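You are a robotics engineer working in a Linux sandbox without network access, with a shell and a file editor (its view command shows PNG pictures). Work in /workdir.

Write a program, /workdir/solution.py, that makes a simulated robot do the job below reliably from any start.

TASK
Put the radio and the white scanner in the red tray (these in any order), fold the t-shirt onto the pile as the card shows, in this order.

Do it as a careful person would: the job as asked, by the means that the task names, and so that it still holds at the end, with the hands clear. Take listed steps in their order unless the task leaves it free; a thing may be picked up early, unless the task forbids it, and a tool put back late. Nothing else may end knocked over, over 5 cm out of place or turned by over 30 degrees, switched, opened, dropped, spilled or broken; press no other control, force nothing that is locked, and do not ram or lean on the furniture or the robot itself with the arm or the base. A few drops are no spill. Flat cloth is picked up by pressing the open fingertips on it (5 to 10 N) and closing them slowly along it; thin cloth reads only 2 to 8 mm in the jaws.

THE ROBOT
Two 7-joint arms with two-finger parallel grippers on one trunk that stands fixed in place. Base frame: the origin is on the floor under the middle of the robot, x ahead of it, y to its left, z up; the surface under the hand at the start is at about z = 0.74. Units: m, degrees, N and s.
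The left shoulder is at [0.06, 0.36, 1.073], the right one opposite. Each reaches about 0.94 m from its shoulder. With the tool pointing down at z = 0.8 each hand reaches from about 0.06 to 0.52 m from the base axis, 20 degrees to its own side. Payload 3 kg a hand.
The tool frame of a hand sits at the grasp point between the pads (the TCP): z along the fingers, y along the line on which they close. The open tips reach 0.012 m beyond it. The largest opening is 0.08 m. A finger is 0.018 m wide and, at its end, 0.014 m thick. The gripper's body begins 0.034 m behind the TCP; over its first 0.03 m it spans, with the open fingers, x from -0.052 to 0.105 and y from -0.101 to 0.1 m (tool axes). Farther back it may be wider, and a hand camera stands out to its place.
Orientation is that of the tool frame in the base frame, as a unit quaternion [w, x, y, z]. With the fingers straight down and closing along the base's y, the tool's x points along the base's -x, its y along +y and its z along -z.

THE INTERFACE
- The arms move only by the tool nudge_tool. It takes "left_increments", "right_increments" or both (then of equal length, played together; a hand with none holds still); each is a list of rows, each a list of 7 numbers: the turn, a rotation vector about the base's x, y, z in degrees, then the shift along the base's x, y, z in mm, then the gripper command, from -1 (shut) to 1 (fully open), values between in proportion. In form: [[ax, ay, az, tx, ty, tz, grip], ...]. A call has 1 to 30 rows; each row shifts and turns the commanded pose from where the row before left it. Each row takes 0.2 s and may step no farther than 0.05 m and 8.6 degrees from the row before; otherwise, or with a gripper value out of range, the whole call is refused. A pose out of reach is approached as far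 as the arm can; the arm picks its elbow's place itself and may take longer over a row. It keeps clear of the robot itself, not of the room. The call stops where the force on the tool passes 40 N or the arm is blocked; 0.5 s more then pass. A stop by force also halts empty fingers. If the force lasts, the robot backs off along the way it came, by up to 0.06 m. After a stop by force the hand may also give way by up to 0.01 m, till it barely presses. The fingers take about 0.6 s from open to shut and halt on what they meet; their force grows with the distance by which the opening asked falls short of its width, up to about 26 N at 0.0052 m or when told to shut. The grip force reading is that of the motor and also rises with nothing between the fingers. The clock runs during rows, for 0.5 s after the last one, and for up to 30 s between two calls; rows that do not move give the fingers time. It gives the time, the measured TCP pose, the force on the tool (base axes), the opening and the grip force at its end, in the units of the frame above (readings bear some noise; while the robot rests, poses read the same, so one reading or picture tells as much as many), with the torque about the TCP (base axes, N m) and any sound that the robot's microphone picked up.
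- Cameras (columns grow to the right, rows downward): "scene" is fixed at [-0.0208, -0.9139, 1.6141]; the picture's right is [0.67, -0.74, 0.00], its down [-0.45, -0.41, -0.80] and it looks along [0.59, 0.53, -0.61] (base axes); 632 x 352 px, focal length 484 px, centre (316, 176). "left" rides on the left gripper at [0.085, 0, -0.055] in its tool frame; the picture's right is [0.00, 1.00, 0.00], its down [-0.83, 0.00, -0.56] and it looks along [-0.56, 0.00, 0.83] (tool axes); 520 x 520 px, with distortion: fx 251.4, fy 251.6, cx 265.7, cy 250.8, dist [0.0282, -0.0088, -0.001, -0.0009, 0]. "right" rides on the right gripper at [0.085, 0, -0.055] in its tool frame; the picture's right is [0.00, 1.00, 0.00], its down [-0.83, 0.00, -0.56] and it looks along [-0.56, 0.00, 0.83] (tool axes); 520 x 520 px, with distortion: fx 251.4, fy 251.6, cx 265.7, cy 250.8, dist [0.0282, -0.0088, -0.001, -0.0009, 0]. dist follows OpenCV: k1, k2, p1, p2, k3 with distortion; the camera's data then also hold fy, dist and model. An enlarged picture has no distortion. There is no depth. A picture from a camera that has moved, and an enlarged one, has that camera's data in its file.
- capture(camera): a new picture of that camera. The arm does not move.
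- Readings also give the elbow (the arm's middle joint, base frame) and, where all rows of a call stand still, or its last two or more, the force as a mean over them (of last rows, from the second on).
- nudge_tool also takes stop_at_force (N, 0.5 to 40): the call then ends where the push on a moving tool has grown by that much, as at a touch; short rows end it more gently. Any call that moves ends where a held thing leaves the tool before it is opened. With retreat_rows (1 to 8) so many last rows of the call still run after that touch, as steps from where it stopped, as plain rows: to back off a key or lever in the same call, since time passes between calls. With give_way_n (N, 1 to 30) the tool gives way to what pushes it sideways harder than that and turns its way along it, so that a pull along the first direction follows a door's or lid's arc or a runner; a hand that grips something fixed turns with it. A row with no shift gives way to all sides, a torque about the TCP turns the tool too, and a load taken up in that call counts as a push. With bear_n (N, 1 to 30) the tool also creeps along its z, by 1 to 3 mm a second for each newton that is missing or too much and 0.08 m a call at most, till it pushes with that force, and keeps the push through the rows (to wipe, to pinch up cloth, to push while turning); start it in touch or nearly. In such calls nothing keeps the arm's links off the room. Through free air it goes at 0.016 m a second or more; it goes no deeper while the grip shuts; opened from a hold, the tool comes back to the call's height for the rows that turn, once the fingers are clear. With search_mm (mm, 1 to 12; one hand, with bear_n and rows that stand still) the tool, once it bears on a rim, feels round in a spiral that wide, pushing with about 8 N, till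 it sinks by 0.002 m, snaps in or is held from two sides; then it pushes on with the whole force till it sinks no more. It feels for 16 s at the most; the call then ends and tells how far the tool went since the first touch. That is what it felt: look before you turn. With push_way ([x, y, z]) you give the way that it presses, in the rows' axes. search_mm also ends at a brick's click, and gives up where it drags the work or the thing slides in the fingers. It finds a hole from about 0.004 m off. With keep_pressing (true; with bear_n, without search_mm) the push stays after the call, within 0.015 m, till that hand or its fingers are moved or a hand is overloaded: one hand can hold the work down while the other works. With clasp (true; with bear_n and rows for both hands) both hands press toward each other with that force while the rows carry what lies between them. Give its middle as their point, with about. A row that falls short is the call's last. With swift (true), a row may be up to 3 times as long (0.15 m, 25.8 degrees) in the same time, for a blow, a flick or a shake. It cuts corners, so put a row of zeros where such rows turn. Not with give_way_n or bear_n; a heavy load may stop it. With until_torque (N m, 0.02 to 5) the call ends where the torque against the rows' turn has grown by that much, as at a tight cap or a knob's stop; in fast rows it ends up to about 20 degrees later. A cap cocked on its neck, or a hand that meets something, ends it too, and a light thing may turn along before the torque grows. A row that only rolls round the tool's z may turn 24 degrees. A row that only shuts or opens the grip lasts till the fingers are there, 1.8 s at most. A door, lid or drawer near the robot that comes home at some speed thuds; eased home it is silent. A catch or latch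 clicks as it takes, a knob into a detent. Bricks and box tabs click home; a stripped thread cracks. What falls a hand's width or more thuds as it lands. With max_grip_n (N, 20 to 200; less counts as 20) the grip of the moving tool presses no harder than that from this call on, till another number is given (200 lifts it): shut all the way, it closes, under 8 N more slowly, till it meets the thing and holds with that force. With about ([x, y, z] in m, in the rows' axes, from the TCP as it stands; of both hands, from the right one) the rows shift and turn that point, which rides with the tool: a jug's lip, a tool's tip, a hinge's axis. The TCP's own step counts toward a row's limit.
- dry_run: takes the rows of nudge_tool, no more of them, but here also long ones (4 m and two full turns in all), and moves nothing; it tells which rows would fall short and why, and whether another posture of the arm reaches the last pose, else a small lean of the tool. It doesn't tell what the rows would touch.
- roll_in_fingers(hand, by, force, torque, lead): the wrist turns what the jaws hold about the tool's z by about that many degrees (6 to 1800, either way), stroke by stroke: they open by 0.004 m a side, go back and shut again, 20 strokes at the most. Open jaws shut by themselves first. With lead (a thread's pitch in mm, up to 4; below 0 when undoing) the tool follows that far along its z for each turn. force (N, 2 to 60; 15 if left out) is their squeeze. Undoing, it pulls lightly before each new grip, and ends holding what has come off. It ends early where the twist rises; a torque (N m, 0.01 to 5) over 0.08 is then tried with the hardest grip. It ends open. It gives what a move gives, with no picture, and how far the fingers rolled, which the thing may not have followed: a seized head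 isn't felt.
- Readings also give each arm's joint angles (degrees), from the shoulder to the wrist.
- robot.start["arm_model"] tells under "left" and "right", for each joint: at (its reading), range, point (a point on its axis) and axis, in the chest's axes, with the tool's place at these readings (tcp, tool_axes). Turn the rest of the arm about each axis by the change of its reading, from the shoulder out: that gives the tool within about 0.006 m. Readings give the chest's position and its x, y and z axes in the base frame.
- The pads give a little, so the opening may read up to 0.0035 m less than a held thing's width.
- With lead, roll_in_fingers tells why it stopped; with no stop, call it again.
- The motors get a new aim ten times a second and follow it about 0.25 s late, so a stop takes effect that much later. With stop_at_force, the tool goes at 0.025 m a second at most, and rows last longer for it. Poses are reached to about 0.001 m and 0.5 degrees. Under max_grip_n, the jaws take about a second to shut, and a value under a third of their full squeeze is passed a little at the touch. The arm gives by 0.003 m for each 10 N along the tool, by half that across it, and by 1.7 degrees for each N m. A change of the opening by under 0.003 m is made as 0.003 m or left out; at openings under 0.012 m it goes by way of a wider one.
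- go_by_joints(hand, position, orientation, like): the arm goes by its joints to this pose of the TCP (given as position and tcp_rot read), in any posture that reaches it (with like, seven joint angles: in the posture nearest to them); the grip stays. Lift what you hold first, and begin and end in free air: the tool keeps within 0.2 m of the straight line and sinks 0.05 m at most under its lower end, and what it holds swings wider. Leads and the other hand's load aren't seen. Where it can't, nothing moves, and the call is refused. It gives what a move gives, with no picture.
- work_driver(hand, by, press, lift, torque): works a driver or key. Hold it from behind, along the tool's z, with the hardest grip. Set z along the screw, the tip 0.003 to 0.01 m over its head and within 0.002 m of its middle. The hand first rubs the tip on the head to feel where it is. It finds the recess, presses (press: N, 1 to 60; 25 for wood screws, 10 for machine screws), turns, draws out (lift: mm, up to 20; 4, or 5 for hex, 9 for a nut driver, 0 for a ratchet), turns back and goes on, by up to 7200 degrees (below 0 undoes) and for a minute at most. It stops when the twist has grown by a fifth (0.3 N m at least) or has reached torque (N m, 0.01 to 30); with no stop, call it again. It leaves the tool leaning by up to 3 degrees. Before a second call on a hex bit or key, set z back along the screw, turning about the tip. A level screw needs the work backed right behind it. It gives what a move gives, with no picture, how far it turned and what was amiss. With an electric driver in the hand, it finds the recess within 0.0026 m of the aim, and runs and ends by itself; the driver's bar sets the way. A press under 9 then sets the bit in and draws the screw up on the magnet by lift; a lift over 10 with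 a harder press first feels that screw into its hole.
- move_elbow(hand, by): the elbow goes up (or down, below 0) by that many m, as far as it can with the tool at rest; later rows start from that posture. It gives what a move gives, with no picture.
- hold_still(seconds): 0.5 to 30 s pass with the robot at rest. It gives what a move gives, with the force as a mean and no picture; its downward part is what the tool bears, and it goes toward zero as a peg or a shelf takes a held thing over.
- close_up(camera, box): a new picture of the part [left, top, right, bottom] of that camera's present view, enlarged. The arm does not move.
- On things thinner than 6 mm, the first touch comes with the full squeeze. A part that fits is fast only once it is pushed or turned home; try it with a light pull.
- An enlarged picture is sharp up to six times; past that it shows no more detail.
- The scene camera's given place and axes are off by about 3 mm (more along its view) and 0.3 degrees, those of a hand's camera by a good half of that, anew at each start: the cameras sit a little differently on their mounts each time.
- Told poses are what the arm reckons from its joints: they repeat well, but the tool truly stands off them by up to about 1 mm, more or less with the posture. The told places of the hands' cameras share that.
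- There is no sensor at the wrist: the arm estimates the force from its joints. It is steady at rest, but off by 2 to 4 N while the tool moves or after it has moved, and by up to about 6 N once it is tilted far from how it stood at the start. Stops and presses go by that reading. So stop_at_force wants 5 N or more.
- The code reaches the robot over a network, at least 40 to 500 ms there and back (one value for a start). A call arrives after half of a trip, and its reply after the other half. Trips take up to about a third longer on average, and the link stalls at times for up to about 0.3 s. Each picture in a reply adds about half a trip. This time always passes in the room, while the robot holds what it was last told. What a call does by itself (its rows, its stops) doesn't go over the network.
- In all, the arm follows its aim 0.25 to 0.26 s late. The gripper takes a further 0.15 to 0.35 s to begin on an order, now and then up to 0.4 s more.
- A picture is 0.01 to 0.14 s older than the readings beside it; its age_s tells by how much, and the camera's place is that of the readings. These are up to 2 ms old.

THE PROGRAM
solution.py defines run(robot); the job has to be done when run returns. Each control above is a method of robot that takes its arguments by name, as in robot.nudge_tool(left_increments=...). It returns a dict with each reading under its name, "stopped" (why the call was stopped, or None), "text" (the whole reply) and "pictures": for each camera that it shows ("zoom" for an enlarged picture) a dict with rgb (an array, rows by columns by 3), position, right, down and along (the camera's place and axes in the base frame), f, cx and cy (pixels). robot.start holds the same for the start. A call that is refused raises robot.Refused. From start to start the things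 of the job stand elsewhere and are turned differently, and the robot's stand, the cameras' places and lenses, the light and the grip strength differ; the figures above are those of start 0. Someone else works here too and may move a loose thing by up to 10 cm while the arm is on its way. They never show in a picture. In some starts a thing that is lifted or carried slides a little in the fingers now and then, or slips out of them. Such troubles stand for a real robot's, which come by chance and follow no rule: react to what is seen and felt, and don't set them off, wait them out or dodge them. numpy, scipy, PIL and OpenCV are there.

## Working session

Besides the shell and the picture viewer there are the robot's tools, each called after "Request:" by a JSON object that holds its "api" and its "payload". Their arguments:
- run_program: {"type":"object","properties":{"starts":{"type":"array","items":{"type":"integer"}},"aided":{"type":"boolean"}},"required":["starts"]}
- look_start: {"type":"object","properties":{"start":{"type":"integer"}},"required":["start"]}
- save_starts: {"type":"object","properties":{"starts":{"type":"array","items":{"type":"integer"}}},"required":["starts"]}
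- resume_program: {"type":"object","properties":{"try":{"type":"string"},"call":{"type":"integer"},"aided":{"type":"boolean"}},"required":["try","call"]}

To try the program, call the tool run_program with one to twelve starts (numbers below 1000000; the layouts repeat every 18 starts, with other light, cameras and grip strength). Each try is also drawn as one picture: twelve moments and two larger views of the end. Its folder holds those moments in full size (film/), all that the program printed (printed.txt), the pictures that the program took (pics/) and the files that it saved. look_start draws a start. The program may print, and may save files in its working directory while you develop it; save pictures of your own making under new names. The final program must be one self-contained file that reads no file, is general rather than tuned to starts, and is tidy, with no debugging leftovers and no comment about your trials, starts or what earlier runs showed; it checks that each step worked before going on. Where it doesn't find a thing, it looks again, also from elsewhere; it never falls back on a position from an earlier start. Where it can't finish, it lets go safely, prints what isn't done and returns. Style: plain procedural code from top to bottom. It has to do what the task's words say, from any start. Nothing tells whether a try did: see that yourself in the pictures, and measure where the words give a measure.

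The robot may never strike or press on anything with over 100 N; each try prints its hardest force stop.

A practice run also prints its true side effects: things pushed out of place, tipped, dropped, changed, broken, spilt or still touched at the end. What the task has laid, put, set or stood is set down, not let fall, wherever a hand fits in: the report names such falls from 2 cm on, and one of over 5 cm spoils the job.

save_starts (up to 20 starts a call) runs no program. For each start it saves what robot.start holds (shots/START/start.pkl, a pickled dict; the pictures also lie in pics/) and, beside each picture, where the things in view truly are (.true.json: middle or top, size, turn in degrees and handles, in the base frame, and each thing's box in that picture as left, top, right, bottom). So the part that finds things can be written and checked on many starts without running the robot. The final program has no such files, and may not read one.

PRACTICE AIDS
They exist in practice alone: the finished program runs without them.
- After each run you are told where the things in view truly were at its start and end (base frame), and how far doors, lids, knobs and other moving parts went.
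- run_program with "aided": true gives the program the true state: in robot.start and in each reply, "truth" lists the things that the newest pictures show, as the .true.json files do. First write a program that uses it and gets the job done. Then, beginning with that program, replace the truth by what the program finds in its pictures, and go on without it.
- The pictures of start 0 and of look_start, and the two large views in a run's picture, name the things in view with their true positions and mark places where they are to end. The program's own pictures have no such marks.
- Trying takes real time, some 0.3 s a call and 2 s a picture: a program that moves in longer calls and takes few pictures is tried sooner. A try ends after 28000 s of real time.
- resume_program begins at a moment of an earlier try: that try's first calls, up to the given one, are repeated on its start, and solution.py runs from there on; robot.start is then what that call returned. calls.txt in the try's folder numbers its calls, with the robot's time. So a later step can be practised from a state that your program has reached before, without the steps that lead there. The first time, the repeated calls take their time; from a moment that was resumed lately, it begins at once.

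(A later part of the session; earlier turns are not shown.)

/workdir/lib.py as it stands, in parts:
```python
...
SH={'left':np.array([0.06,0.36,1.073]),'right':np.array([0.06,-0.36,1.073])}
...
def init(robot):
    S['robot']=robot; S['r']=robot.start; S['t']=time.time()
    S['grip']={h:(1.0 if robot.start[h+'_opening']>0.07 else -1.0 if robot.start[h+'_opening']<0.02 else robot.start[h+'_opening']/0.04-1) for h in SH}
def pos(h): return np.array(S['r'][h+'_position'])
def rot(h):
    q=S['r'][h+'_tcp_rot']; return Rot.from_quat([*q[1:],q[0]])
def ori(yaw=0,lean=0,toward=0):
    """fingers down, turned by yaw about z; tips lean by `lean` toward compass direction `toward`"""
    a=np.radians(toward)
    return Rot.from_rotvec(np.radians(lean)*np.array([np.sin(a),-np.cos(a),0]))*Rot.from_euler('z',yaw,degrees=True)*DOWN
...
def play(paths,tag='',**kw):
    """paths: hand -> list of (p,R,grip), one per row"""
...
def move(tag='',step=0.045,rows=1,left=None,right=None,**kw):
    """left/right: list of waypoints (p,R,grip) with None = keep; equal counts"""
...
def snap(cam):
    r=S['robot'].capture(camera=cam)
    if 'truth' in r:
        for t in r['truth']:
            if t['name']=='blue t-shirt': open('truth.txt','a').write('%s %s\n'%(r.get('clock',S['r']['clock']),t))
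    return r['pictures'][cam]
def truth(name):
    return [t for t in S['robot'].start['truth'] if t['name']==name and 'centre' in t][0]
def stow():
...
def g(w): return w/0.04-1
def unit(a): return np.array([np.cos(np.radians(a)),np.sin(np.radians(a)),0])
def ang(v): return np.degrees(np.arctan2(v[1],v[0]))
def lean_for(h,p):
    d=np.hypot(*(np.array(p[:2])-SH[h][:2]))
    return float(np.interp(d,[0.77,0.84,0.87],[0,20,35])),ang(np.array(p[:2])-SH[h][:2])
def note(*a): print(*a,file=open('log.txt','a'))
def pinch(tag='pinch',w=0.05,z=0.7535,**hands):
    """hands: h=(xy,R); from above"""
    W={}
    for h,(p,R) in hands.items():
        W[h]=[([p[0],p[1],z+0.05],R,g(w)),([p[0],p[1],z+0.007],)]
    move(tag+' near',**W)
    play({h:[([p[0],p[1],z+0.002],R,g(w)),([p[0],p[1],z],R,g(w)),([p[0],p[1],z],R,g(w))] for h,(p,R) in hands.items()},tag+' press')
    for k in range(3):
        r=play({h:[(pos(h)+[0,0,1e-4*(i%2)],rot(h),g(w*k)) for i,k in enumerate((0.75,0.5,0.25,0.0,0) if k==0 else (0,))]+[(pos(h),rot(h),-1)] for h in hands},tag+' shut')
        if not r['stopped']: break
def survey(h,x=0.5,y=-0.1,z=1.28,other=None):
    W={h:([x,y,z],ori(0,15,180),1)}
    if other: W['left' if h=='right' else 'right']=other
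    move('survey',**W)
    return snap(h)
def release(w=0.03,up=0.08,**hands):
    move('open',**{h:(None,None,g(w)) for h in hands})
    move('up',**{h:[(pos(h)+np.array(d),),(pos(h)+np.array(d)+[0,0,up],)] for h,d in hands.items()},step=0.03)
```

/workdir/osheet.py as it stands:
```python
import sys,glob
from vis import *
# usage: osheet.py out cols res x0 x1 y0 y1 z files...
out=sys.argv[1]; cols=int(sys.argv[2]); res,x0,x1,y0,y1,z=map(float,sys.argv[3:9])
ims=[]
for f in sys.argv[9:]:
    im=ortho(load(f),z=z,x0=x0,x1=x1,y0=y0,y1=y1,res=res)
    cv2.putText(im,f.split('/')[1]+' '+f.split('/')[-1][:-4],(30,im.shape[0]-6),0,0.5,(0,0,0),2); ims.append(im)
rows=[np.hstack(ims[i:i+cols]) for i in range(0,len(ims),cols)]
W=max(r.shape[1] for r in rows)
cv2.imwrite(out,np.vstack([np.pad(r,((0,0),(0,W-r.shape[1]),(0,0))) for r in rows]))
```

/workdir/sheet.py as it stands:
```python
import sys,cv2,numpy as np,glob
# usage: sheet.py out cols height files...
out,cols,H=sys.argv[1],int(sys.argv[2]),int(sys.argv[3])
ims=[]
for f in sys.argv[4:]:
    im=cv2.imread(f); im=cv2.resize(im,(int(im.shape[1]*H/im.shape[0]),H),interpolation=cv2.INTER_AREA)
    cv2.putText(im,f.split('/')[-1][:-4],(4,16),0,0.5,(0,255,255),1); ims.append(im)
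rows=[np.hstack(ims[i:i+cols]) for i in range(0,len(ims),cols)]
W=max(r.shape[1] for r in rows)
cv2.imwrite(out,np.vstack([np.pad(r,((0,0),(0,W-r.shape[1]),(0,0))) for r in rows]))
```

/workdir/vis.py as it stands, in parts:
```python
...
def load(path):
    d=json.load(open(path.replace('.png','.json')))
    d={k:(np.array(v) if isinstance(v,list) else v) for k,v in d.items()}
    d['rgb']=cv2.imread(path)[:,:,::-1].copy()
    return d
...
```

```bash
cd /workdir; python3 osheet.py tmp/a.png 2 0.0011 0.25 0.98 -0.55 0.25 0.745 runs/003_start0/pics/021_left.png runs/003_start0/pics/000_right.png; python3 sheet.py tmp/b.png 3 352 runs/003_start0/pics/0{19,31,35,37}_scene.png runs/004_start0/pics/0{25,36,38,41,47}_scene.png; cat shots/0/pics/000_scene.true.json | head -c 2500
```

```text
{"time_s": 0.0, "things": [{"name": "radio", "centre": [0.536, 0.11, 0.753], "size": [0.099, 0.048, 0.026], "yaw": 100.0, "tilt": 0, "foot_top_z": [0.74, 0.766], "box": [165, 172, 200, 195]}, {"name": "red tray", "top": [0.52, 0.37, 0.744], "size": [0.14, 0.23], "yaw": -90.0}, {"name": "white scanner", "centre": [0.646, 0.198, 0.751], "size": [0.076, 0.042, 0.022], "yaw": 91.0, "tilt": 0, "foot_top_z": [0.74, 0.762], "box": [182, 146, 207, 164]}, {"name": "blue t-shirt", "centre": [0.598, -0.207, 0.762], "corners": [[0.381, -0.166, 0.742], [0.523, -0.384, 0.751], [0.829, -0.184, 0.752], [0.706, 0.075, 0.745]], "top_z": 0.852, "own_corners": [[0.565, -0.283, 0.743], [0.381, -0.166, 0.742], [0.73, 0.066, 0.748], [0.513, -0.348, 0.741]], "lies_open": 0.37, "neck": [0.802, -0.24, 0.742], "box": [197, 154, 354, 273]}, {"name": "red tray", "centre": [0.52, 0.37, 0.755], "size": [0.15, 0.24, 0.03], "yaw": -90.0, "tilt": 0, "foot_top_z": [0.74, 0.77], "box": [80, 124, 173, 179]}]}
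```

View /workdir/tmp/a.png

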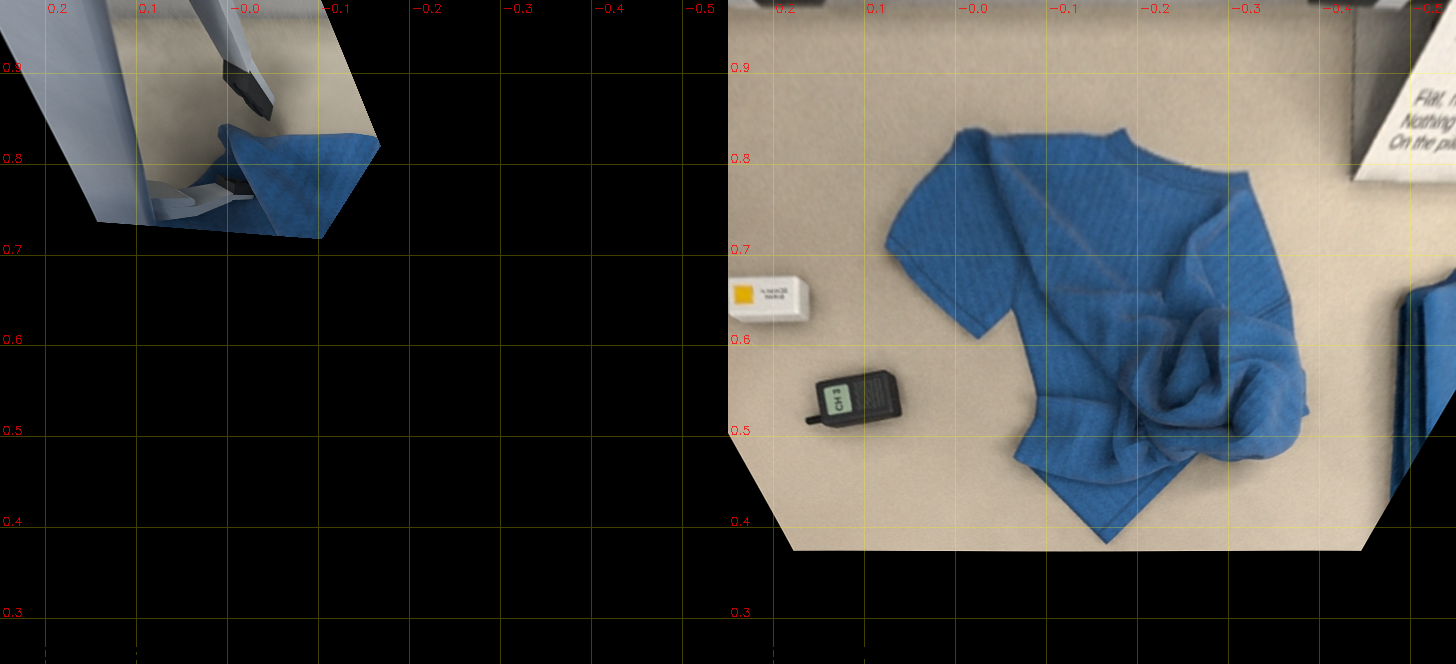

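View /workdir/tmp/b.png

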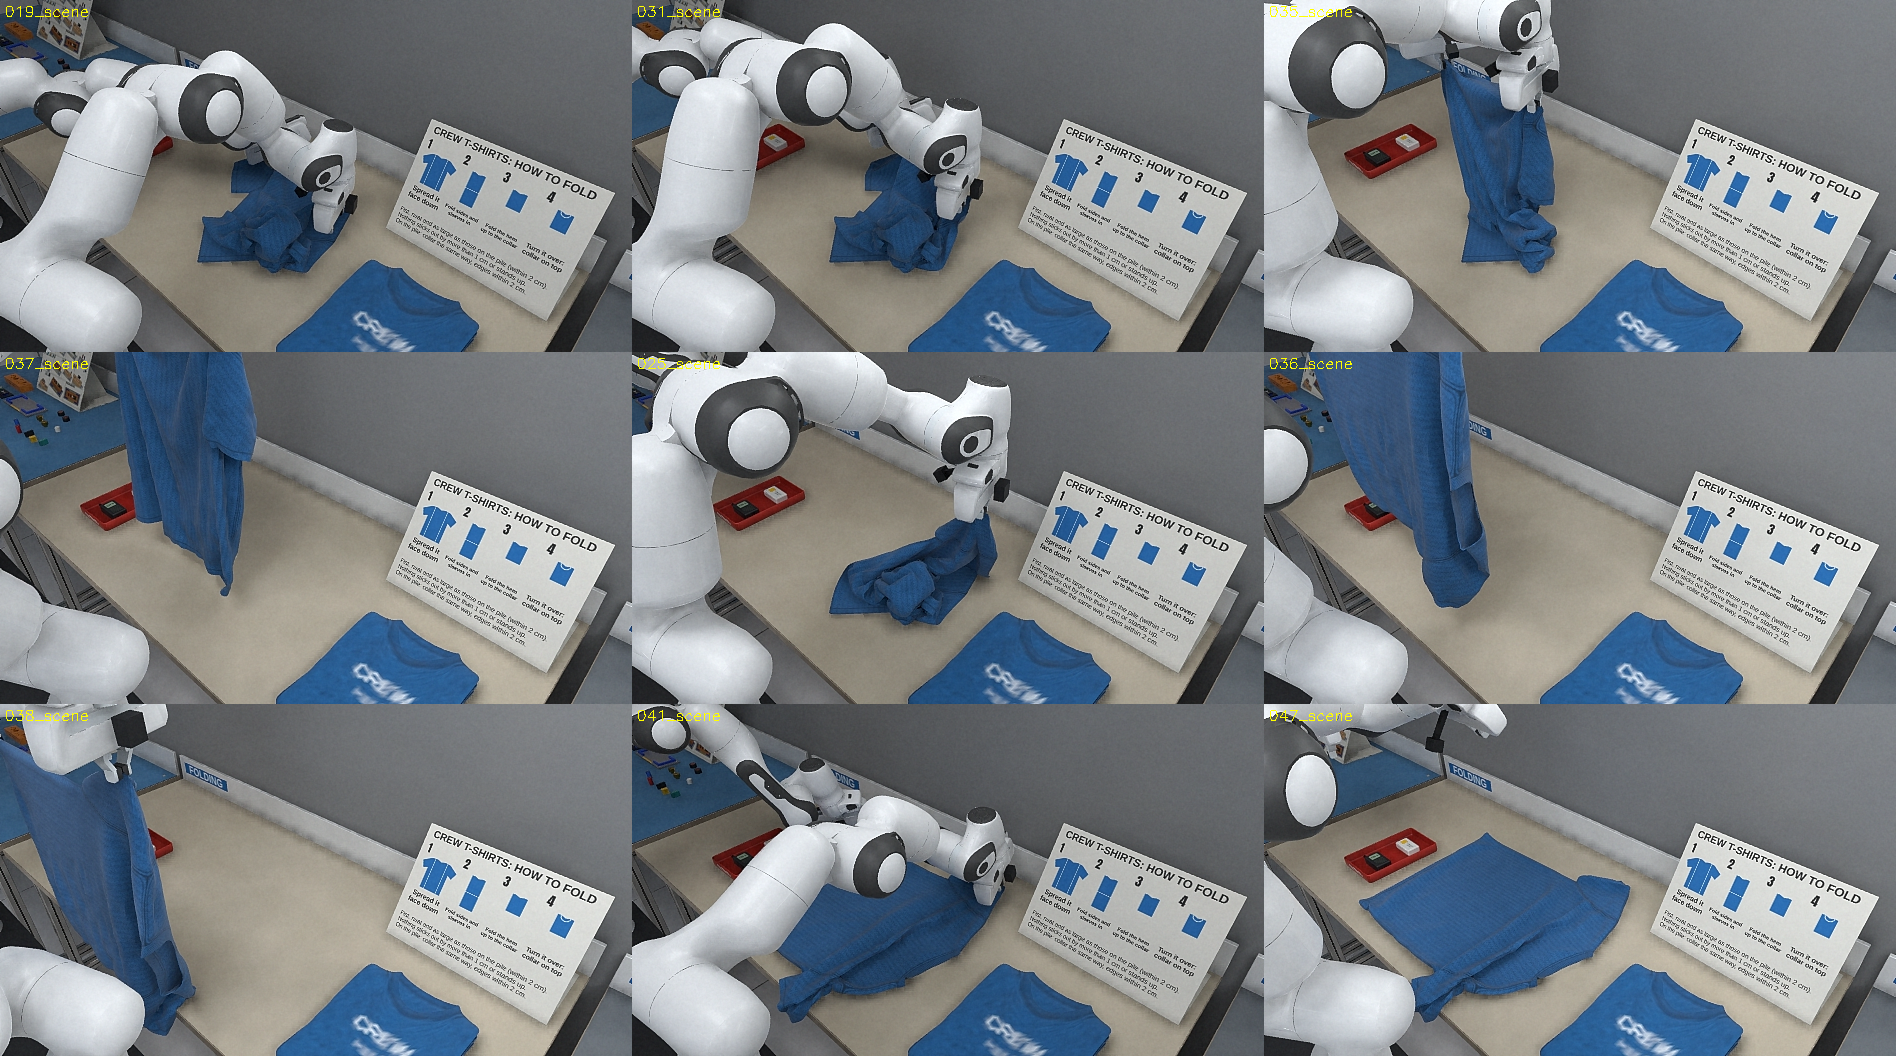

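```bash
cd /workdir
python3 - <<'E'
import json,numpy as np
for k in range(18):
    t=json.load(open(f'shots/{k}/pics/000_scene.true.json'))['things']
    t+=json.load(open(f'shots/{k}/pics/000_right.true.json'))['things']+json.load(open(f'shots/{k}/pics/000_left.true.json'))['things']
    sh=[x for x in t if x['name']=='blue t-shirt'][0]; tr=[x for x in t if x['name']=='red tray' and 'centre' in x][0]['centre']
    H=np.array(sh['own_corners'][1][:2]);T=np.array(sh['own_corners'][2][:2])
    a=np.arctan2(*(T-H)[::-1])-np.radians(33.6)
    R=np.array([[np.cos(a),-np.sin(a)],[np.sin(a),np.cos(a)]])
    S=T+R@[0.088,-0.091]
    print(k,'tray',tr[:2],'a %.0f'%np.degrees(a),'H',H,'S',S.round(3),'dS_r %.3f dS_l %.3f dT_r %.3f dH_l %.3f'%(np.hypot(*(S-[.06,-.36])),np.hypot(*(S-[.06,.36])),np.hypot(*(T-[.06,-.36])),np.hypot(*(H-[.06,.36]))))
E
cat runs/007_start0/log.txt
```

```text
0 tray [0.52, 0.37] a 0 H [ 0.381 -0.166] S [ 0.818 -0.025] dS_r 0.829 dS_l 0.850 dT_r 0.794 dH_l 0.616
1 tray [0.52, 0.37] a 1 H [ 0.289 -0.177] S [ 0.723 -0.027] dS_r 0.742 dS_l 0.768 dT_r 0.712 dH_l 0.584
2 tray [0.47, 0.22] a 6 H [ 0.345 -0.327] S [ 0.765 -0.141] dS_r 0.738 dS_l 0.865 dT_r 0.678 dH_l 0.744
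3 tray [0.67, 0.27] a -0 H [ 0.484 -0.265] S [ 0.922 -0.124] dS_r 0.894 dS_l 0.989 dT_r 0.840 dH_l 0.755
4 tray [0.47, 0.42] a 8 H [ 0.36  -0.129] S [0.774 0.07 ] dS_r 0.834 dS_l 0.771 dT_r 0.798 dH_l 0.574
5 tray [0.52, 0.27] a 4 H [ 0.393 -0.266] S [ 0.818 -0.093] dS_r 0.804 dS_l 0.884 dT_r 0.751 dH_l 0.709
6 tray [0.47, 0.37] a 2 H [ 0.268 -0.163] S [ 0.7   -0.003] dS_r 0.732 dS_l 0.736 dT_r 0.705 dH_l 0.563
7 tray [0.52, 0.37] a -4 H [ 0.372 -0.136] S [ 0.819 -0.028] dS_r 0.828 dS_l 0.852 dT_r 0.802 dH_l 0.586
8 tray [0.52, 0.42] a -3 H [ 0.335 -0.088] S [0.78  0.028] dS_r 0.818 dS_l 0.793 dT_r 0.800 dH_l 0.526
9 tray [0.47, 0.37] a 1 H [ 0.272 -0.177] S [ 0.707 -0.031] dS_r 0.726 dS_l 0.756 dT_r 0.698 dH_l 0.577
10 tray [0.52, 0.37] a 2 H [ 0.329 -0.161] S [ 0.762 -0.006] dS_r 0.786 dS_l 0.792 dT_r 0.754 dH_l 0.586
11 tray [0.47, 0.22] a 2 H [ 0.279 -0.302] S [ 0.71  -0.145] dS_r 0.685 dS_l 0.823 dT_r 0.636 dH_l 0.697
12 tray [0.47, 0.27] a 2 H [ 0.28  -0.268] S [ 0.713 -0.113] dS_r 0.698 dS_l 0.806 dT_r 0.654 dH_l 0.665
13 tray [0.57, 0.37] a 1 H [ 0.409 -0.137] S [0.844 0.012] dS_r 0.867 dS_l 0.858 dT_r 0.833 dH_l 0.607
14 tray [0.47, 0.37] a -2 H [ 0.312 -0.144] S [ 0.755 -0.021] dS_r 0.774 dS_l 0.793 dT_r 0.749 dH_l 0.563
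15 tray [0.52, 0.42] a 3 H [ 0.357 -0.106] S [0.786 0.06 ] dS_r 0.839 dS_l 0.786 dT_r 0.810 dH_l 0.553
16 tray [0.47, 0.37] a -7 H [ 0.254 -0.119] S [ 0.705 -0.031] dS_r 0.724 dS_l 0.754 dT_r 0.712 dH_l 0.517
17 tray [0.57, 0.37] a -3 H [ 0.363 -0.141] S [ 0.807 -0.025] dS_r 0.819 dS_l 0.840 dT_r 0.792 dH_l 0.585
in 0.0 0.0
above        t=2.7 real=2 l [0.536 0.11  0.873] F[-2.8, 3.4, 2.1] o0.0801 r [ 0.534 -0.126  1.115] F[-0.7, -1.0, 1.0] o0.0801 
down         t=4.4 real=2 l [0.536 0.11  0.756] F[-3.2, 2.6, 2.6] o0.0801 r [ 0.534 -0.126  1.115] F[-1.6, -0.2, 0.3] o0.0801 
shut         t=6.4 real=4 l [0.536 0.11  0.756] F[-2.8, 3.0, 2.4] o0.0478 r [ 0.534 -0.126  1.115] F[-1.7, -0.9, 0.7] o0.0801 
carry        t=9.6 real=8 l [0.466 0.37  0.762] F[-1.5, 0.4, -0.3] o0.0478 r [ 0.535 -0.126  1.115] F[0.5, -1.6, 0.6] o0.0801 
open         t=10.9 real=9 l [0.466 0.37  0.762] F[-1.3, 0.4, 1.4] o0.0640 r [ 0.534 -0.126  1.115] F[0.2, -1.5, 0.5] o0.0801 
up           t=12.6 real=10 l [0.465 0.37  0.911] F[-1.8, 0.9, 0.1] o0.0640 r [ 0.534 -0.126  1.115] F[-0.4, 0.3, 0.7] o0.0801 
above        t=14.6 real=12 l [0.646 0.198 0.871] F[-3.0, 2.7, 0.5] o0.0798 r [ 0.534 -0.126  1.115] F[-1.9, -1.2, 0.8] o0.0801 
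down         t=16.1 real=13 l [0.647 0.198 0.756] F[-2.3, 0.3, 1.7] o0.0798 r [ 0.534 -0.126  1.115] F[-0.2, -0.2, -0.1] o0.0801 
shut         t=18.5 real=16 l [0.646 0.198 0.756] F[-2.5, 0.4, 1.2] o0.0416 r [ 0.534 -0.126  1.115] F[-0.1, 0.3, -0.2] o0.0801 
carry        t=21.5 real=20 l [0.575 0.37  0.763] F[-3.6, 0.6, 0.9] o0.0416 r [ 0.534 -0.127  1.115] F[-1.7, -1.9, 0.9] o0.0801 
open         t=23.0 real=21 l [0.575 0.37  0.763] F[-3.6, 0.5, 1.6] o0.0637 r [ 0.534 -0.127  1.115] F[-1.9, -1.7, 1.0] o0.0801 
up           t=24.7 real=22 l [0.575 0.37  0.912] F[-3.7, 3.3, 0.4] o0.0637 r [ 0.534 -0.126  1.115] F[-0.8, -0.2, 0.4] o0.0801 
park         t=28.1 real=26 l [0.45  0.42  0.999] F[-2.1, 0.5, 1.2] o0.0497 r [ 0.704 -0.026  0.95 ] F[-1.4, -0.7, 1.6] o0.0499 
pinch near   t=30.2 real=31 l [0.45  0.42  0.999] F[-1.4, -0.1, 2.2] o0.0497 r [0.753 0.025 0.762] F[-1.0, -2.7, -0.4] o0.0499 
pinch press  t=31.7 real=44 l [0.45  0.42  0.999] F[-1.6, -0.1, 2.4] o0.0497 r [0.754 0.024 0.755] F[-2.8, -1.5, 3.0] o0.0499 
pinch shut   t=40.0 real=124 l [0.45  0.42  0.999] F[-1.6, 0.0, 2.4] o0.0497 r [0.754 0.024 0.755] F[0.0, -0.5, 3.2] o0.0034 
carryT       t=44.1 real=191 l [0.399 0.1   0.921] F[-2.4, 2.7, 0.9] o0.0497 r [ 0.649 -0.404  1.018] F[-1.4, 0.6, -0.5] o0.0029 
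pinch near   t=46.6 real=221 l [ 0.415 -0.157  0.76 ] F[-3.3, 1.6, 1.3] o0.0497 r [ 0.649 -0.404  1.018] F[-1.3, 0.3, 0.4] o0.0029 
pinch press  t=48.1 real=239 l [ 0.414 -0.157  0.754] F[-3.4, 0.1, 5.1] o0.0497 r [ 0.649 -0.404  1.018] F[-1.3, 0.2, 1.2] o0.0029 
pinch shut   t=57.3 real=331 l [ 0.414 -0.157  0.754] F[-2.8, -1.6, 4.1] o0.0039 r [ 0.65  -0.404  1.018] F[-1.2, 0.1, 1.1] o0.0029 
lift         t=63.4 real=405 l [0.275 0.231 1.279] F[-1.1, -0.2, -0.5] o0.0036 r [ 0.275 -0.271  1.347] F[-0.7, -1.3, 0.3] o0.0029 
lay          t=69.3 real=471 l [0.805 0.23  0.821] F[-1.3, 0.9, 0.8] o0.0036 r [ 0.861 -0.269  0.85 ] F[-2.5, -0.9, -0.6] o0.0031 
fold         t=73.2 real=518 l [0.67  0.23  0.775] F[-1.6, 0.3, 0.5] o0.0036 r [ 0.605 -0.27   0.772] F[-2.6, 0.7, 1.1] o0.0031 
open         t=75.2 real=539 l [0.67  0.229 0.775] F[-2.0, 0.6, 0.8] o0.0296 r [ 0.605 -0.27   0.772] F[-2.8, 0.1, 0.9] o0.0299 
up           t=77.0 real=552 l [0.655 0.23  0.861] F[-2.1, -0.1, -1.2] o0.0296 r [ 0.59  -0.27   0.857] F[-0.6, -0.6, 0.1] o0.0299 
survey       t=80.3 real=555 l [0.45  0.451 1.1  ] F[-2.2, 2.2, 0.0] o0.0796 r [ 0.58 -0.1   1.28] F[-0.4, -1.6, 0.6] o0.0801 
```

```bash
cd /workdir; python3 - <<'E'
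s=open('lib.py').read()
old=s[s.index("def pinch("):s.index("def survey(")]
new='''def pinch(tag='pinch',w=0.05,z=0.7535,mode=0,**hands):
    """hands: h=(xy,R); from above"""
    W={}
    for h,(p,R) in hands.items():
        W[h]=[([p[0],p[1],z+0.05],R,g(w)),([p[0],p[1],z+0.007],)]
    move(tag+' near',**W)
    play({h:[([p[0],p[1],z+0.002],R,g(w)),([p[0],p[1],z],R,g(w))] for h,(p,R) in hands.items()},tag+' press')
    for k in range(3):
        if mode==0: r=play({h:[(pos(h),rot(h),-1)] for h in hands},tag+' shut')
        elif mode==1: r=play({h:[(pos(h),rot(h),-1)] for h in hands},tag+' shut',max_grip_n=200)
        else: r=play({h:[(pos(h),Rot.from_euler('z',0.6*(i%2),degrees=True)*rot(h),g(w*f)) for i,f in enumerate((0.8,0.6,0.4,0.2,0.0,0,0) if k==0 else (0,))] for h in hands},tag+' shut')
        if not r['stopped']: break
'''
open('lib.py','w').write(s.replace(old,new))
E
cat > exp.py <<'E'
import os, itertools
def run(robot):
    init(robot)
    k=(int(os.getcwd().split('start')[-1])//18)%12
    close,off,end=list(itertools.product(('v','u'),(-0.03,0.0,0.035),('low','high')))[k]
    mode=(0,2)[(k//2)%2]
    note(close,off,end,mode)
    stow()
    sh=truth('blue t-shirt'); tray=truth('red tray')['centre']
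    xe=tray[0]-0.245; dy=tray[1]-0.37
    H=np.array(sh['own_corners'][1]); T=np.array(sh['own_corners'][2])
    a=ang(T-H)-33.6
    Ra=Rot.from_euler('z',a,degrees=True)
    loc={-0.03:[0.083,-0.126,0],0.0:[0.086,-0.091,0],0.035:[0.062,-0.058,0]}[off]
    pS=T+Ra.apply(loc); uS,vS=0.095+0.54*off,0.20+0.84*off
    pH=H+0.03*unit(a+45)+0.017*unit(a-45); uH,vH=0.65,0.223
    l,t=lean_for('right',pS)
    yw=a+(20 if off>0 else 0)
    if close=='v': RS=ori(yw,l,yw); yawS=-90
    else: RS=ori(yw+90,min(l,18),t); yawS=0
    move('park',left=([0.45,0.42,1.0],ori(0),g(0.05)),right=([pS[0]-0.05,pS[1]-0.05,0.95],RS,g(0.05)))
    pinch(right=(pS,RS),mode=mode)
    RH=ori(min(a+45,ang(pH-SH['left'])+100))
    move('carryS',right=[(pos('right')+[0,0,0.08],),([T[0]-0.05,T[1]-0.44,1.04],ori(yawS+30))],left=[(None,),([0.4,0.1,0.92],RH)])
    pinch(left=(pH,RH),mode=mode)
    yH=0.27+dy-0.03; yS=yH-(uH-uS)-0.0; dv=vS-vH
    xn=max(0.345,xe+0.05); xc=xn+0.24; xf=xc+0.14
    x0=xe-0.02
    move('lift',left=[(pos('left')+[0,0.02,0.1],),([xe+0.12,yH-0.12,1.1],ori(-45)),([x0,yH,1.40],ori(-90)),([x0,yH,1.28],)],
         right=[(pos('right')+[0,0,0.03],),([xe+0.25,yS-0.05,1.25],),([x0+0.03,yS,1.40+dv],ori(yawS)),([x0+0.03,yS,1.28+dv],)])
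    snap('scene')
    RL=ori(-90,30,0); RR=ori(yawS,30,0)
    xH=xc+vH; xS=xc+vS
    if end=='low':
        move('lay',left=[([xH-0.24,yH,1.0],),([xH-0.06,yH,0.84],RL),([xH,yH,0.775],ori(-90,15,0))],
         right=[([xS-0.24,yS,1.0],),([xS-0.06,yS,0.84],RR),([xS,yS,0.775],ori(yawS,15,0))],step=0.035)
    else:
        move('lay',left=[([xH-0.24,yH,1.0],),([xH-0.01,yH,0.89],RL),([xH,yH,0.775],ori(-90,15,0))],
         right=[([xS-0.24,yS,1.0],),([xS-0.01,yS,0.89],RR),([xS,yS,0.775],ori(yawS,15,0))],step=0.035)
    snap('scene')
    release(left=[0,0,0.005],right=[0,0,0.005])
    survey('right',x=0.58,y=-0.1+dy,other=([0.45,0.45,1.1],ori(0),1))
    snap('scene')
E
cat lib.py exp.py > solution.py
```

```text
(no output)
```

Request:
{"api": "run_program", "payload": {"starts": [0,18,36,54,72,90,108,126,144,162,180,198], "aided": true}}

```text
start 0: the program ran to its end; ended at 68 s after 29 calls; force stops 0; side effects: none; picture: runs/008_start0/film.png
truly, at the start (base frame, m): radio middle [0.536, 0.11, 0.753], turned 100.0 degrees; red tray top [0.52, 0.37, 0.744], turned -90.0 degrees; white scanner middle [0.646, 0.198, 0.751], turned 91.0 degrees; blue t-shirt middle [0.598, -0.207, 0.762], its own corners (two of the hem, then the upper outer ends) [[0.565, -0.283, 0.743], [0.381, -0.166, 0.742], [0.73, 0.066, 0.748], [0.513, -0.348, 0.741]], the middle of its top edge [0.802, -0.24, 0.742], 37% lying open; red tray middle [0.52, 0.37, 0.755], turned -90.0 degrees
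truly, at the end (base frame, m): radio middle [0.465, 0.369, 0.757], turned 91.0 degrees; red tray top [0.52, 0.37, 0.744], turned -90.0 degrees; white scanner middle [0.576, 0.37, 0.755], turned 90.0 degrees; blue t-shirt middle [0.565, -0.089, 0.744], its own corners (two of the hem, then the upper outer ends) [[0.354, 0.271, 0.745], [0.823, 0.26, 0.743], [0.672, -0.286, 0.741], [0.246, -0.261, 0.718]], the middle of its top edge [0.598, -0.374, 0.742], 88% lying open; red tray middle [0.52, 0.37, 0.755], turned -90.0 degrees

start 18: the program ran to its end; ended at 62 s after 29 calls; force stops 0; side effects: none; picture: runs/008_start18/film.png
truly, at the start (base frame, m): radio middle [0.536, 0.11, 0.753], turned 100.0 degrees; red tray top [0.52, 0.37, 0.744], turned -90.0 degrees; white scanner middle [0.646, 0.198, 0.751], turned 91.0 degrees; blue t-shirt middle [0.598, -0.207, 0.762], its own corners (two of the hem, then the upper outer ends) [[0.565, -0.283, 0.743], [0.381, -0.166, 0.742], [0.73, 0.066, 0.748], [0.513, -0.348, 0.741]], the middle of its top edge [0.802, -0.24, 0.742], 37% lying open; red tray middle [0.52, 0.37, 0.755], turned -90.0 degrees
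truly, at the end (base frame, m): radio middle [0.465, 0.371, 0.757], turned 90.0 degrees; red tray top [0.52, 0.37, 0.744], turned -90.0 degrees; white scanner middle [0.574, 0.37, 0.755], turned 90.0 degrees; blue t-shirt middle [0.6, -0.092, 0.745], its own corners (two of the hem, then the upper outer ends) [[0.385, 0.262, 0.751], [0.848, 0.259, 0.742], [0.777, -0.28, 0.741], [0.259, -0.261, 0.746]], the middle of its top edge [0.622, -0.376, 0.742], 87% lying open; red tray middle [0.52, 0.37, 0.755], turned -90.0 degrees

start 36: the program ran to its end; ended at 59 s after 29 calls; force stops 0; side effects: none; picture: runs/008_start36/film.png
truly, at the start (base frame, m): radio middle [0.536, 0.11, 0.753], turned 100.0 degrees; red tray top [0.52, 0.37, 0.744], turned -90.0 degrees; white scanner middle [0.646, 0.198, 0.751], turned 91.0 degrees; blue t-shirt middle [0.598, -0.207, 0.762], its own corners (two of the hem, then the upper outer ends) [[0.565, -0.283, 0.743], [0.381, -0.166, 0.742], [0.73, 0.066, 0.748], [0.513, -0.348, 0.741]], the middle of its top edge [0.802, -0.24, 0.742], 37% lying open; red tray middle [0.52, 0.37, 0.755], turned -90.0 degrees
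truly, at the end (base frame, m): radio middle [0.465, 0.37, 0.757], turned 90.0 degrees; red tray top [0.52, 0.37, 0.744], turned -90.0 degrees; white scanner middle [0.574, 0.376, 0.755], turned 90.0 degrees; blue t-shirt middle [0.569, -0.078, 0.744], its own corners (two of the hem, then the upper outer ends) [[0.354, 0.284, 0.755], [0.832, 0.268, 0.742], [0.735, -0.283, 0.742], [0.245, -0.25, 0.712]], the middle of its top edge [0.592, -0.37, 0.742], 90% lying open; red tray middle [0.52, 0.37, 0.755], turned -90.0 degrees

start 54: the program ran to its end; ended at 58 s after 29 calls; force stops 0; side effects: none; picture: runs/008_start54/film.png
truly, at the start (base frame, m): radio middle [0.536, 0.109, 0.753], turned 100.0 degrees; red tray top [0.52, 0.37, 0.744], turned -90.0 degrees; white scanner middle [0.646, 0.198, 0.751], turned 91.0 degrees; blue t-shirt middle [0.598, -0.207, 0.762], its own corners (two of the hem, then the upper outer ends) [[0.565, -0.284, 0.743], [0.381, -0.167, 0.742], [0.73, 0.066, 0.748], [0.513, -0.348, 0.741]], the middle of its top edge [0.802, -0.241, 0.742], 37% lying open; red tray middle [0.52, 0.37, 0.755], turned -90.0 degrees
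truly, at the end (base frame, m): radio middle [0.466, 0.37, 0.757], turned 91.0 degrees; red tray top [0.52, 0.37, 0.744], turned -90.0 degrees; white scanner middle [0.575, 0.37, 0.755], turned 90.0 degrees; blue t-shirt middle [0.603, -0.079, 0.745], its own corners (two of the hem, then the upper outer ends) [[0.382, 0.278, 0.755], [0.842, 0.269, 0.741], [0.826, -0.293, 0.749], [0.256, -0.256, 0.737]], the middle of its top edge [0.622, -0.362, 0.742], 91% lying open; red tray middle [0.52, 0.37, 0.755], turned -90.0 degrees

start 72: the program ran to its end; ended at 64 s after 29 calls; force stops 0; side effects: none; picture: runs/008_start72/film.png
truly, at the start (base frame, m): radio middle [0.536, 0.109, 0.753], turned 100.0 degrees; red tray top [0.52, 0.37, 0.744], turned -90.0 degrees; white scanner middle [0.646, 0.198, 0.751], turned 91.0 degrees; blue t-shirt middle [0.598, -0.207, 0.762], its own corners (two of the hem, then the upper outer ends) [[0.565, -0.284, 0.743], [0.381, -0.167, 0.742], [0.73, 0.066, 0.748], [0.513, -0.348, 0.741]], the middle of its top edge [0.802, -0.241, 0.742], 37% lying open; red tray middle [0.52, 0.37, 0.755], turned -90.0 degrees
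truly, at the end (base frame, m): radio middle [0.466, 0.37, 0.757], turned 90.0 degrees; red tray top [0.52, 0.37, 0.744], turned -90.0 degrees; white scanner middle [0.576, 0.371, 0.755], turned 90.0 degrees; blue t-shirt middle [0.559, -0.067, 0.744], its own corners (two of the hem, then the upper outer ends) [[0.373, 0.301, 0.754], [0.829, 0.264, 0.742], [0.787, -0.263, 0.741], [0.233, -0.207, 0.692]], the middle of its top edge [0.553, -0.364, 0.742], 89% lying open; red tray middle [0.52, 0.37, 0.755], turned -90.0 degrees

start 90: the program ran to its end; ended at 65 s after 29 calls; force stops 0; side effects: none; picture: runs/008_start90/film.png
truly, at the start (base frame, m): radio middle [0.536, 0.109, 0.753], turned 100.0 degrees; red tray top [0.52, 0.37, 0.744], turned -90.0 degrees; white scanner middle [0.646, 0.198, 0.751], turned 91.0 degrees; blue t-shirt middle [0.598, -0.207, 0.762], its own corners (two of the hem, then the upper outer ends) [[0.565, -0.284, 0.743], [0.381, -0.167, 0.742], [0.73, 0.066, 0.748], [0.513, -0.348, 0.741]], the middle of its top edge [0.802, -0.241, 0.742], 37% lying open; red tray middle [0.52, 0.37, 0.755], turned -90.0 degrees
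truly, at the end (base frame, m): radio middle [0.533, 0.112, 0.753], turned 101.0 degrees; red tray top [0.52, 0.37, 0.744], turned -90.0 degrees; white scanner middle [0.647, 0.2, 0.751], turned 91.0 degrees; blue t-shirt middle [0.59, -0.067, 0.746], its own corners (two of the hem, then the upper outer ends) [[0.389, 0.297, 0.762], [0.833, 0.261, 0.751], [0.816, -0.296, 0.742], [0.243, -0.212, 0.714]], the middle of its top edge [0.581, -0.362, 0.742], 91% lying open; red tray middle [0.52, 0.37, 0.755], turned -90.0 degrees

start 108: the program ran to its end; ended at 57 s after 29 calls; force stops 0; side effects: none; picture: runs/008_start108/film.png
truly, at the start (base frame, m): radio middle [0.536, 0.109, 0.753], turned 100.0 degrees; red tray top [0.52, 0.37, 0.744], turned -90.0 degrees; white scanner middle [0.646, 0.198, 0.751], turned 91.0 degrees; blue t-shirt middle [0.598, -0.207, 0.762], its own corners (two of the hem, then the upper outer ends) [[0.565, -0.284, 0.743], [0.381, -0.167, 0.742], [0.73, 0.066, 0.748], [0.513, -0.348, 0.741]], the middle of its top edge [0.802, -0.241, 0.742], 37% lying open; red tray middle [0.52, 0.37, 0.755], turned -90.0 degrees
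truly, at the end (base frame, m): radio middle [0.465, 0.371, 0.757], turned 90.0 degrees; red tray top [0.52, 0.37, 0.744], turned -90.0 degrees; white scanner middle [0.575, 0.371, 0.755], turned 90.0 degrees; blue t-shirt middle [0.562, -0.084, 0.744], its own corners (two of the hem, then the upper outer ends) [[0.362, 0.277, 0.753], [0.822, 0.256, 0.741], [0.685, -0.269, 0.756], [0.239, -0.244, 0.716]], the middle of its top edge [0.581, -0.381, 0.745], 88% lying open; red tray middle [0.52, 0.37, 0.755], turned -90.0 degrees

start 126: the program ran to its end; ended at 66 s after 29 calls; force stops 0; side effects: none; picture: runs/008_start126/film.png
truly, at the start (base frame, m): radio middle [0.536, 0.11, 0.753], turned 100.0 degrees; red tray top [0.52, 0.37, 0.744], turned -90.0 degrees; white scanner middle [0.646, 0.198, 0.751], turned 91.0 degrees; blue t-shirt middle [0.598, -0.207, 0.762], its own corners (two of the hem, then the upper outer ends) [[0.565, -0.283, 0.743], [0.381, -0.166, 0.742], [0.73, 0.066, 0.748], [0.513, -0.348, 0.741]], the middle of its top edge [0.802, -0.24, 0.742], 37% lying open; red tray middle [0.52, 0.37, 0.755], turned -90.0 degrees
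truly, at the end (base frame, m): radio middle [0.465, 0.368, 0.757], turned 90.0 degrees; red tray top [0.52, 0.37, 0.744], turned -90.0 degrees; white scanner middle [0.575, 0.37, 0.755], turned 90.0 degrees; blue t-shirt middle [0.597, -0.084, 0.745], its own corners (two of the hem, then the upper outer ends) [[0.395, 0.274, 0.752], [0.812, 0.256, 0.764], [0.761, -0.264, 0.741], [0.252, -0.235, 0.748]], the middle of its top edge [0.602, -0.388, 0.742], 90% lying open; red tray middle [0.52, 0.37, 0.755], turned -90.0 degrees

start 144: the program ran to its end; ended at 53 s after 29 calls; force stops 1, the hardest at 40 N; side effects: none; picture: runs/008_start144/film.png
truly, at the start (base frame, m): radio middle [0.536, 0.109, 0.753], turned 100.0 degrees; red tray top [0.52, 0.37, 0.744], turned -90.0 degrees; white scanner middle [0.646, 0.198, 0.751], turned 91.0 degrees; blue t-shirt middle [0.598, -0.207, 0.762], its own corners (two of the hem, then the upper outer ends) [[0.565, -0.284, 0.743], [0.381, -0.167, 0.742], [0.73, 0.066, 0.748], [0.513, -0.348, 0.741]], the middle of its top edge [0.802, -0.241, 0.742], 37% lying open; red tray middle [0.52, 0.37, 0.755], turned -90.0 degrees
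truly, at the end (base frame, m): radio middle [0.464, 0.371, 0.757], turned 90.0 degrees; red tray top [0.52, 0.37, 0.744], turned -90.0 degrees; white scanner middle [0.576, 0.37, 0.755], turned 90.0 degrees; blue t-shirt middle [0.558, -0.078, 0.743], its own corners (two of the hem, then the upper outer ends) [[0.355, 0.288, 0.748], [0.825, 0.261, 0.742], [0.787, -0.271, 0.747], [0.245, -0.233, 0.689]], the middle of its top edge [0.561, -0.376, 0.742], 91% lying open; red tray middle [0.52, 0.37, 0.755], turned -90.0 degrees

start 162: the program ran to its end; ended at 53 s after 29 calls; force stops 0; side effects: none; picture: runs/008_start162/film.png
truly, at the start (base frame, m): radio middle [0.536, 0.11, 0.753], turned 100.0 degrees; red tray top [0.52, 0.37, 0.744], turned -90.0 degrees; white scanner middle [0.646, 0.198, 0.751], turned 91.0 degrees; blue t-shirt middle [0.598, -0.207, 0.762], its own corners (two of the hem, then the upper outer ends) [[0.565, -0.283, 0.743], [0.381, -0.166, 0.742], [0.73, 0.066, 0.748], [0.513, -0.348, 0.741]], the middle of its top edge [0.802, -0.24, 0.742], 37% lying open; red tray middle [0.52, 0.37, 0.755], turned -90.0 degrees
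truly, at the end (base frame, m): radio middle [0.465, 0.369, 0.757], turned 91.0 degrees; red tray top [0.52, 0.37, 0.744], turned -90.0 degrees; white scanner middle [0.575, 0.371, 0.755], turned 90.0 degrees; blue t-shirt middle [0.591, -0.077, 0.744], its own corners (two of the hem, then the upper outer ends) [[0.387, 0.286, 0.756], [0.814, 0.261, 0.769], [0.829, -0.273, 0.748], [0.243, -0.227, 0.722]], the middle of its top edge [0.587, -0.377, 0.742], 92% lying open; red tray middle [0.52, 0.37, 0.755], turned -90.0 degrees

start 180: the program ran to its end; ended at 59 s after 29 calls; force stops 1, the hardest at 40 N; side effects: none; picture: runs/008_start180/film.png
truly, at the start (base frame, m): radio middle [0.536, 0.11, 0.753], turned 100.0 degrees; red tray top [0.52, 0.37, 0.744], turned -90.0 degrees; white scanner middle [0.646, 0.198, 0.751], turned 91.0 degrees; blue t-shirt middle [0.598, -0.207, 0.762], its own corners (two of the hem, then the upper outer ends) [[0.565, -0.283, 0.743], [0.381, -0.166, 0.742], [0.73, 0.066, 0.748], [0.513, -0.348, 0.741]], the middle of its top edge [0.802, -0.24, 0.742], 37% lying open; red tray middle [0.52, 0.37, 0.755], turned -90.0 degrees
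truly, at the end (base frame, m): radio middle [0.465, 0.371, 0.757], turned 90.0 degrees; red tray top [0.52, 0.37, 0.744], turned -90.0 degrees; white scanner middle [0.574, 0.369, 0.755], turned 90.0 degrees; blue t-shirt middle [0.555, -0.064, 0.743], its own corners (two of the hem, then the upper outer ends) [[0.366, 0.309, 0.755], [0.825, 0.263, 0.742], [0.805, -0.27, 0.741], [0.241, -0.201, 0.674]], the middle of its top edge [0.537, -0.364, 0.742], 92% lying open; red tray middle [0.52, 0.37, 0.755], turned -90.0 degrees

start 198: the program ran to its end; ended at 57 s after 29 calls; force stops 1, the hardest at 40 N; side effects: cs scanner was dropped, not set down; white scanner was let fall 6 cm into its place; picture: runs/008_start198/film.png
truly, at the start (base frame, m): radio middle [0.536, 0.109, 0.753], turned 100.0 degrees; red tray top [0.52, 0.37, 0.744], turned -90.0 degrees; white scanner middle [0.646, 0.198, 0.751], turned 91.0 degrees; blue t-shirt middle [0.598, -0.207, 0.762], its own corners (two of the hem, then the upper outer ends) [[0.565, -0.284, 0.743], [0.381, -0.167, 0.742], [0.73, 0.066, 0.748], [0.513, -0.348, 0.741]], the middle of its top edge [0.802, -0.241, 0.742], 37% lying open; red tray middle [0.52, 0.37, 0.755], turned -90.0 degrees
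truly, at the end (base frame, m): radio middle [0.467, 0.37, 0.757], turned 91.0 degrees; red tray top [0.52, 0.37, 0.744], turned -90.0 degrees; white scanner middle [0.631, 0.212, 0.751], turned 90.0 degrees; blue t-shirt middle [0.581, -0.063, 0.745], its own corners (two of the hem, then the upper outer ends) [[0.397, 0.306, 0.758], [0.833, 0.261, 0.742], [0.855, -0.285, 0.75], [0.241, -0.195, 0.7]], the middle of its top edge [0.561, -0.356, 0.742], 92% lying open; red tray middle [0.52, 0.37, 0.755], turned -90.0 degrees
```

```bash
cd /workdir; F=""; for k in 0 18 36 54 72 90 108 126 144 162 180 198; do F="$F $(ls runs/008_start$k/pics/0*_right.png | tail -1)"; head -1 runs/008_start$k/log.txt; grep -E "pinch shut|stop|force|blocked|left the" runs/008_start$k/log.txt | cut -c1-220; done; python3 osheet.py tmp/a.png 4 0.0019 0.2 0.98 -0.5 0.36 0.742 $F
```

```text
v -0.03 low 0
pinch shut   t=35.2 real=76 l [0.45  0.42  0.999] F[-1.6, 2.1, -0.8] o0.0504 r [ 0.814 -0.059  0.757] F[0.3, 2.0, 6.0] o0.0044 
pinch shut   t=47.9 real=227 l [ 0.415 -0.157  0.754] F[-3.1, 0.0, 5.2] o0.0034 r [ 0.679 -0.375  1.037] F[0.7, -0.5, -1.5] o0.0039 
v -0.03 high 0
pinch shut   t=34.0 real=89 l [0.45 0.42 1.  ] F[-0.7, 0.2, -1.3] o0.0518 r [ 0.814 -0.058  0.758] F[-0.8, 2.1, 6.4] o0.0043 
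pinch shut   t=42.7 real=200 l [ 0.415 -0.156  0.755] F[0.5, -0.2, 4.9] o0.0026 r [ 0.68  -0.374  1.036] F[-1.8, 0.6, -1.0] o0.0040 
v 0.0 low 2
pinch shut   t=31.0 real=64 l [0.45  0.42  0.999] F[0.9, 1.0, 0.2] o0.0498 r [ 0.817 -0.026  0.756] F[0.1, -1.8, 3.4] o0.0053 
pinch shut   t=39.9 real=159 l [ 0.414 -0.158  0.755] F[3.3, 0.0, 3.8] o0.0030 r [ 0.679 -0.374  1.037] F[0.3, -0.2, -1.2] o0.0049 
v 0.0 high 2
pinch shut   t=30.1 real=63 l [0.45 0.42 1.  ] F[-0.4, -0.8, -1.3] o0.0495 r [ 0.817 -0.026  0.757] F[-0.5, -2.6, 5.3] o0.0051 
pinch shut   t=39.2 real=159 l [ 0.415 -0.158  0.754] F[0.6, -0.6, 1.2] o0.0035 r [ 0.679 -0.373  1.036] F[0.7, -0.1, 0.4] o0.0047 
v 0.035 low 0
pinch shut   t=35.4 real=87 l [0.45  0.421 1.   ] F[-0.1, 0.8, 0.3] o0.0517 r [0.793 0.008 0.756] F[0.8, -2.2, 3.8] o0.0036 
pinch shut   t=45.0 real=195 l [ 0.416 -0.159  0.754] F[2.2, -0.1, 5.9] o0.0032 r [ 0.679 -0.373  1.037] F[-0.4, -0.3, -0.5] o0.0031 
v 0.035 high 0
carry        t=7.1 real=7 l [0.532 0.124 0.85 ] F[0.0, -1.6, -0.7] o0.0000 r [ 0.535 -0.117  1.043] F[0.1, -0.9, -0.7] o0.0801 stopped in row 4 (left hand): the held thing left the tool; the commanded pose is now the mea
carry        t=16.8 real=16 l [0.623 0.254 0.851] F[-1.2, -1.4, 0.9] o0.0000 r [ 0.535 -0.117  1.043] F[-0.6, -1.0, -0.5] o0.0801 stopped in row 5 (left hand): the held thing left the tool; the commanded pose is now the 
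pinch shut   t=31.4 real=99 l [0.45  0.42  0.999] F[-1.2, -1.2, -0.6] o0.0489 r [0.792 0.009 0.756] F[1.1, -1.4, 3.4] o0.0033 
pinch shut   t=43.4 real=231 l [ 0.414 -0.16   0.755] F[0.3, -0.9, 1.7] o0.0039 r [ 0.68  -0.375  1.037] F[-0.1, 0.0, -1.1] o0.0027 
u -0.03 low 2
pinch shut   t=30.4 real=77 l [0.45  0.42  0.999] F[2.5, -2.1, -0.3] o0.0497 r [ 0.814 -0.059  0.758] F[-6.6, -0.4, 12.7] o0.0048 
pinch shut   t=39.3 real=182 l [ 0.414 -0.159  0.755] F[2.6, -2.2, 3.6] o0.0035 r [ 0.679 -0.375  1.032] F[-0.4, -0.9, -0.8] o0.0035 
u -0.03 high 2
pinch shut   t=33.3 real=86 l [0.45  0.42  1.001] F[0.3, -1.8, -0.6] o0.0516 r [ 0.813 -0.059  0.758] F[-6.4, -0.8, 13.1] o0.0048 
pinch shut   t=43.5 real=211 l [ 0.415 -0.157  0.755] F[0.6, -1.3, 2.5] o0.0033 r [ 0.68  -0.373  1.032] F[-0.5, 1.7, 0.0] o0.0024 
u 0.0 low 0
pinch near   t=25.7 real=27 l [0.45  0.42  1.001] F[-1.0, 0.6, 1.3] o0.0496 r [ 0.816 -0.025  0.765] F[1.1, 1.4, 4.5] o0.0499 stopped in row 5 (right hand): the force on the tool passed its limit at 40 N (the readings ar
pinch shut   t=28.0 real=47 l [0.45  0.42  1.001] F[-0.9, 0.9, 1.4] o0.0496 r [ 0.815 -0.024  0.758] F[-2.7, 1.0, 9.9] o0.0030 
pinch shut   t=35.8 real=125 l [ 0.414 -0.158  0.755] F[0.1, -0.4, 4.7] o0.0025 r [ 0.681 -0.375  1.034] F[2.3, 3.6, -0.5] o0.0030 
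u 0.0 high 0
pinch shut   t=27.5 real=58 l [0.45 0.42 1.  ] F[1.0, 0.6, 1.5] o0.0507 r [ 0.814 -0.023  0.758] F[-8.8, 0.1, 15.5] o0.0032 
pinch shut   t=35.6 real=164 l [ 0.415 -0.157  0.755] F[0.3, 2.0, 6.5] o0.0032 r [ 0.681 -0.375  1.032] F[-1.6, -1.1, -0.2] o0.0032 
u 0.035 low 2
pinch near   t=28.2 real=33 l [0.451 0.42  1.   ] F[1.5, -0.3, -0.9] o0.0516 r [0.792 0.007 0.764] F[-1.7, 1.4, -2.3] o0.0490 stopped in row 5 (right hand): the force on the tool passed its limit at 40 N (the readings ar
pinch shut   t=31.4 real=73 l [0.45 0.42 1.  ] F[1.5, -0.3, -1.0] o0.0516 r [0.791 0.008 0.758] F[-3.2, -0.8, 5.7] o0.0024 
pinch shut   t=40.5 real=186 l [ 0.415 -0.158  0.755] F[3.4, -0.2, 1.1] o0.0036 r [ 0.681 -0.374  1.035] F[0.8, 1.1, -2.0] o0.0024 
u 0.035 high 2
carry        t=17.7 real=18 l [0.612 0.279 0.85 ] F[0.3, 0.3, -0.4] o0.0000 r [ 0.615 -0.181  1.057] F[2.7, -0.6, -1.1] o0.0801 stopped in row 6 (left hand): the held thing left the tool; the commanded pose is now the me
pinch near   t=26.4 real=31 l [0.451 0.42  1.   ] F[-1.8, -2.3, 0.4] o0.0489 r [0.792 0.008 0.763] F[-0.2, 0.4, 1.9] o0.0501 stopped in row 5 (right hand): the force on the tool passed its limit at 40 N (the readings are
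pinch shut   t=29.6 real=69 l [0.45 0.42 1.  ] F[-2.1, -2.3, 0.4] o0.0489 r [0.792 0.008 0.757] F[-2.7, -2.0, 4.7] o0.0027 
pinch shut   t=39.0 real=186 l [ 0.415 -0.158  0.754] F[-1.9, -0.1, 4.4] o0.0033 r [ 0.68  -0.374  1.036] F[0.4, 0.6, -0.8] o0.0024 
```

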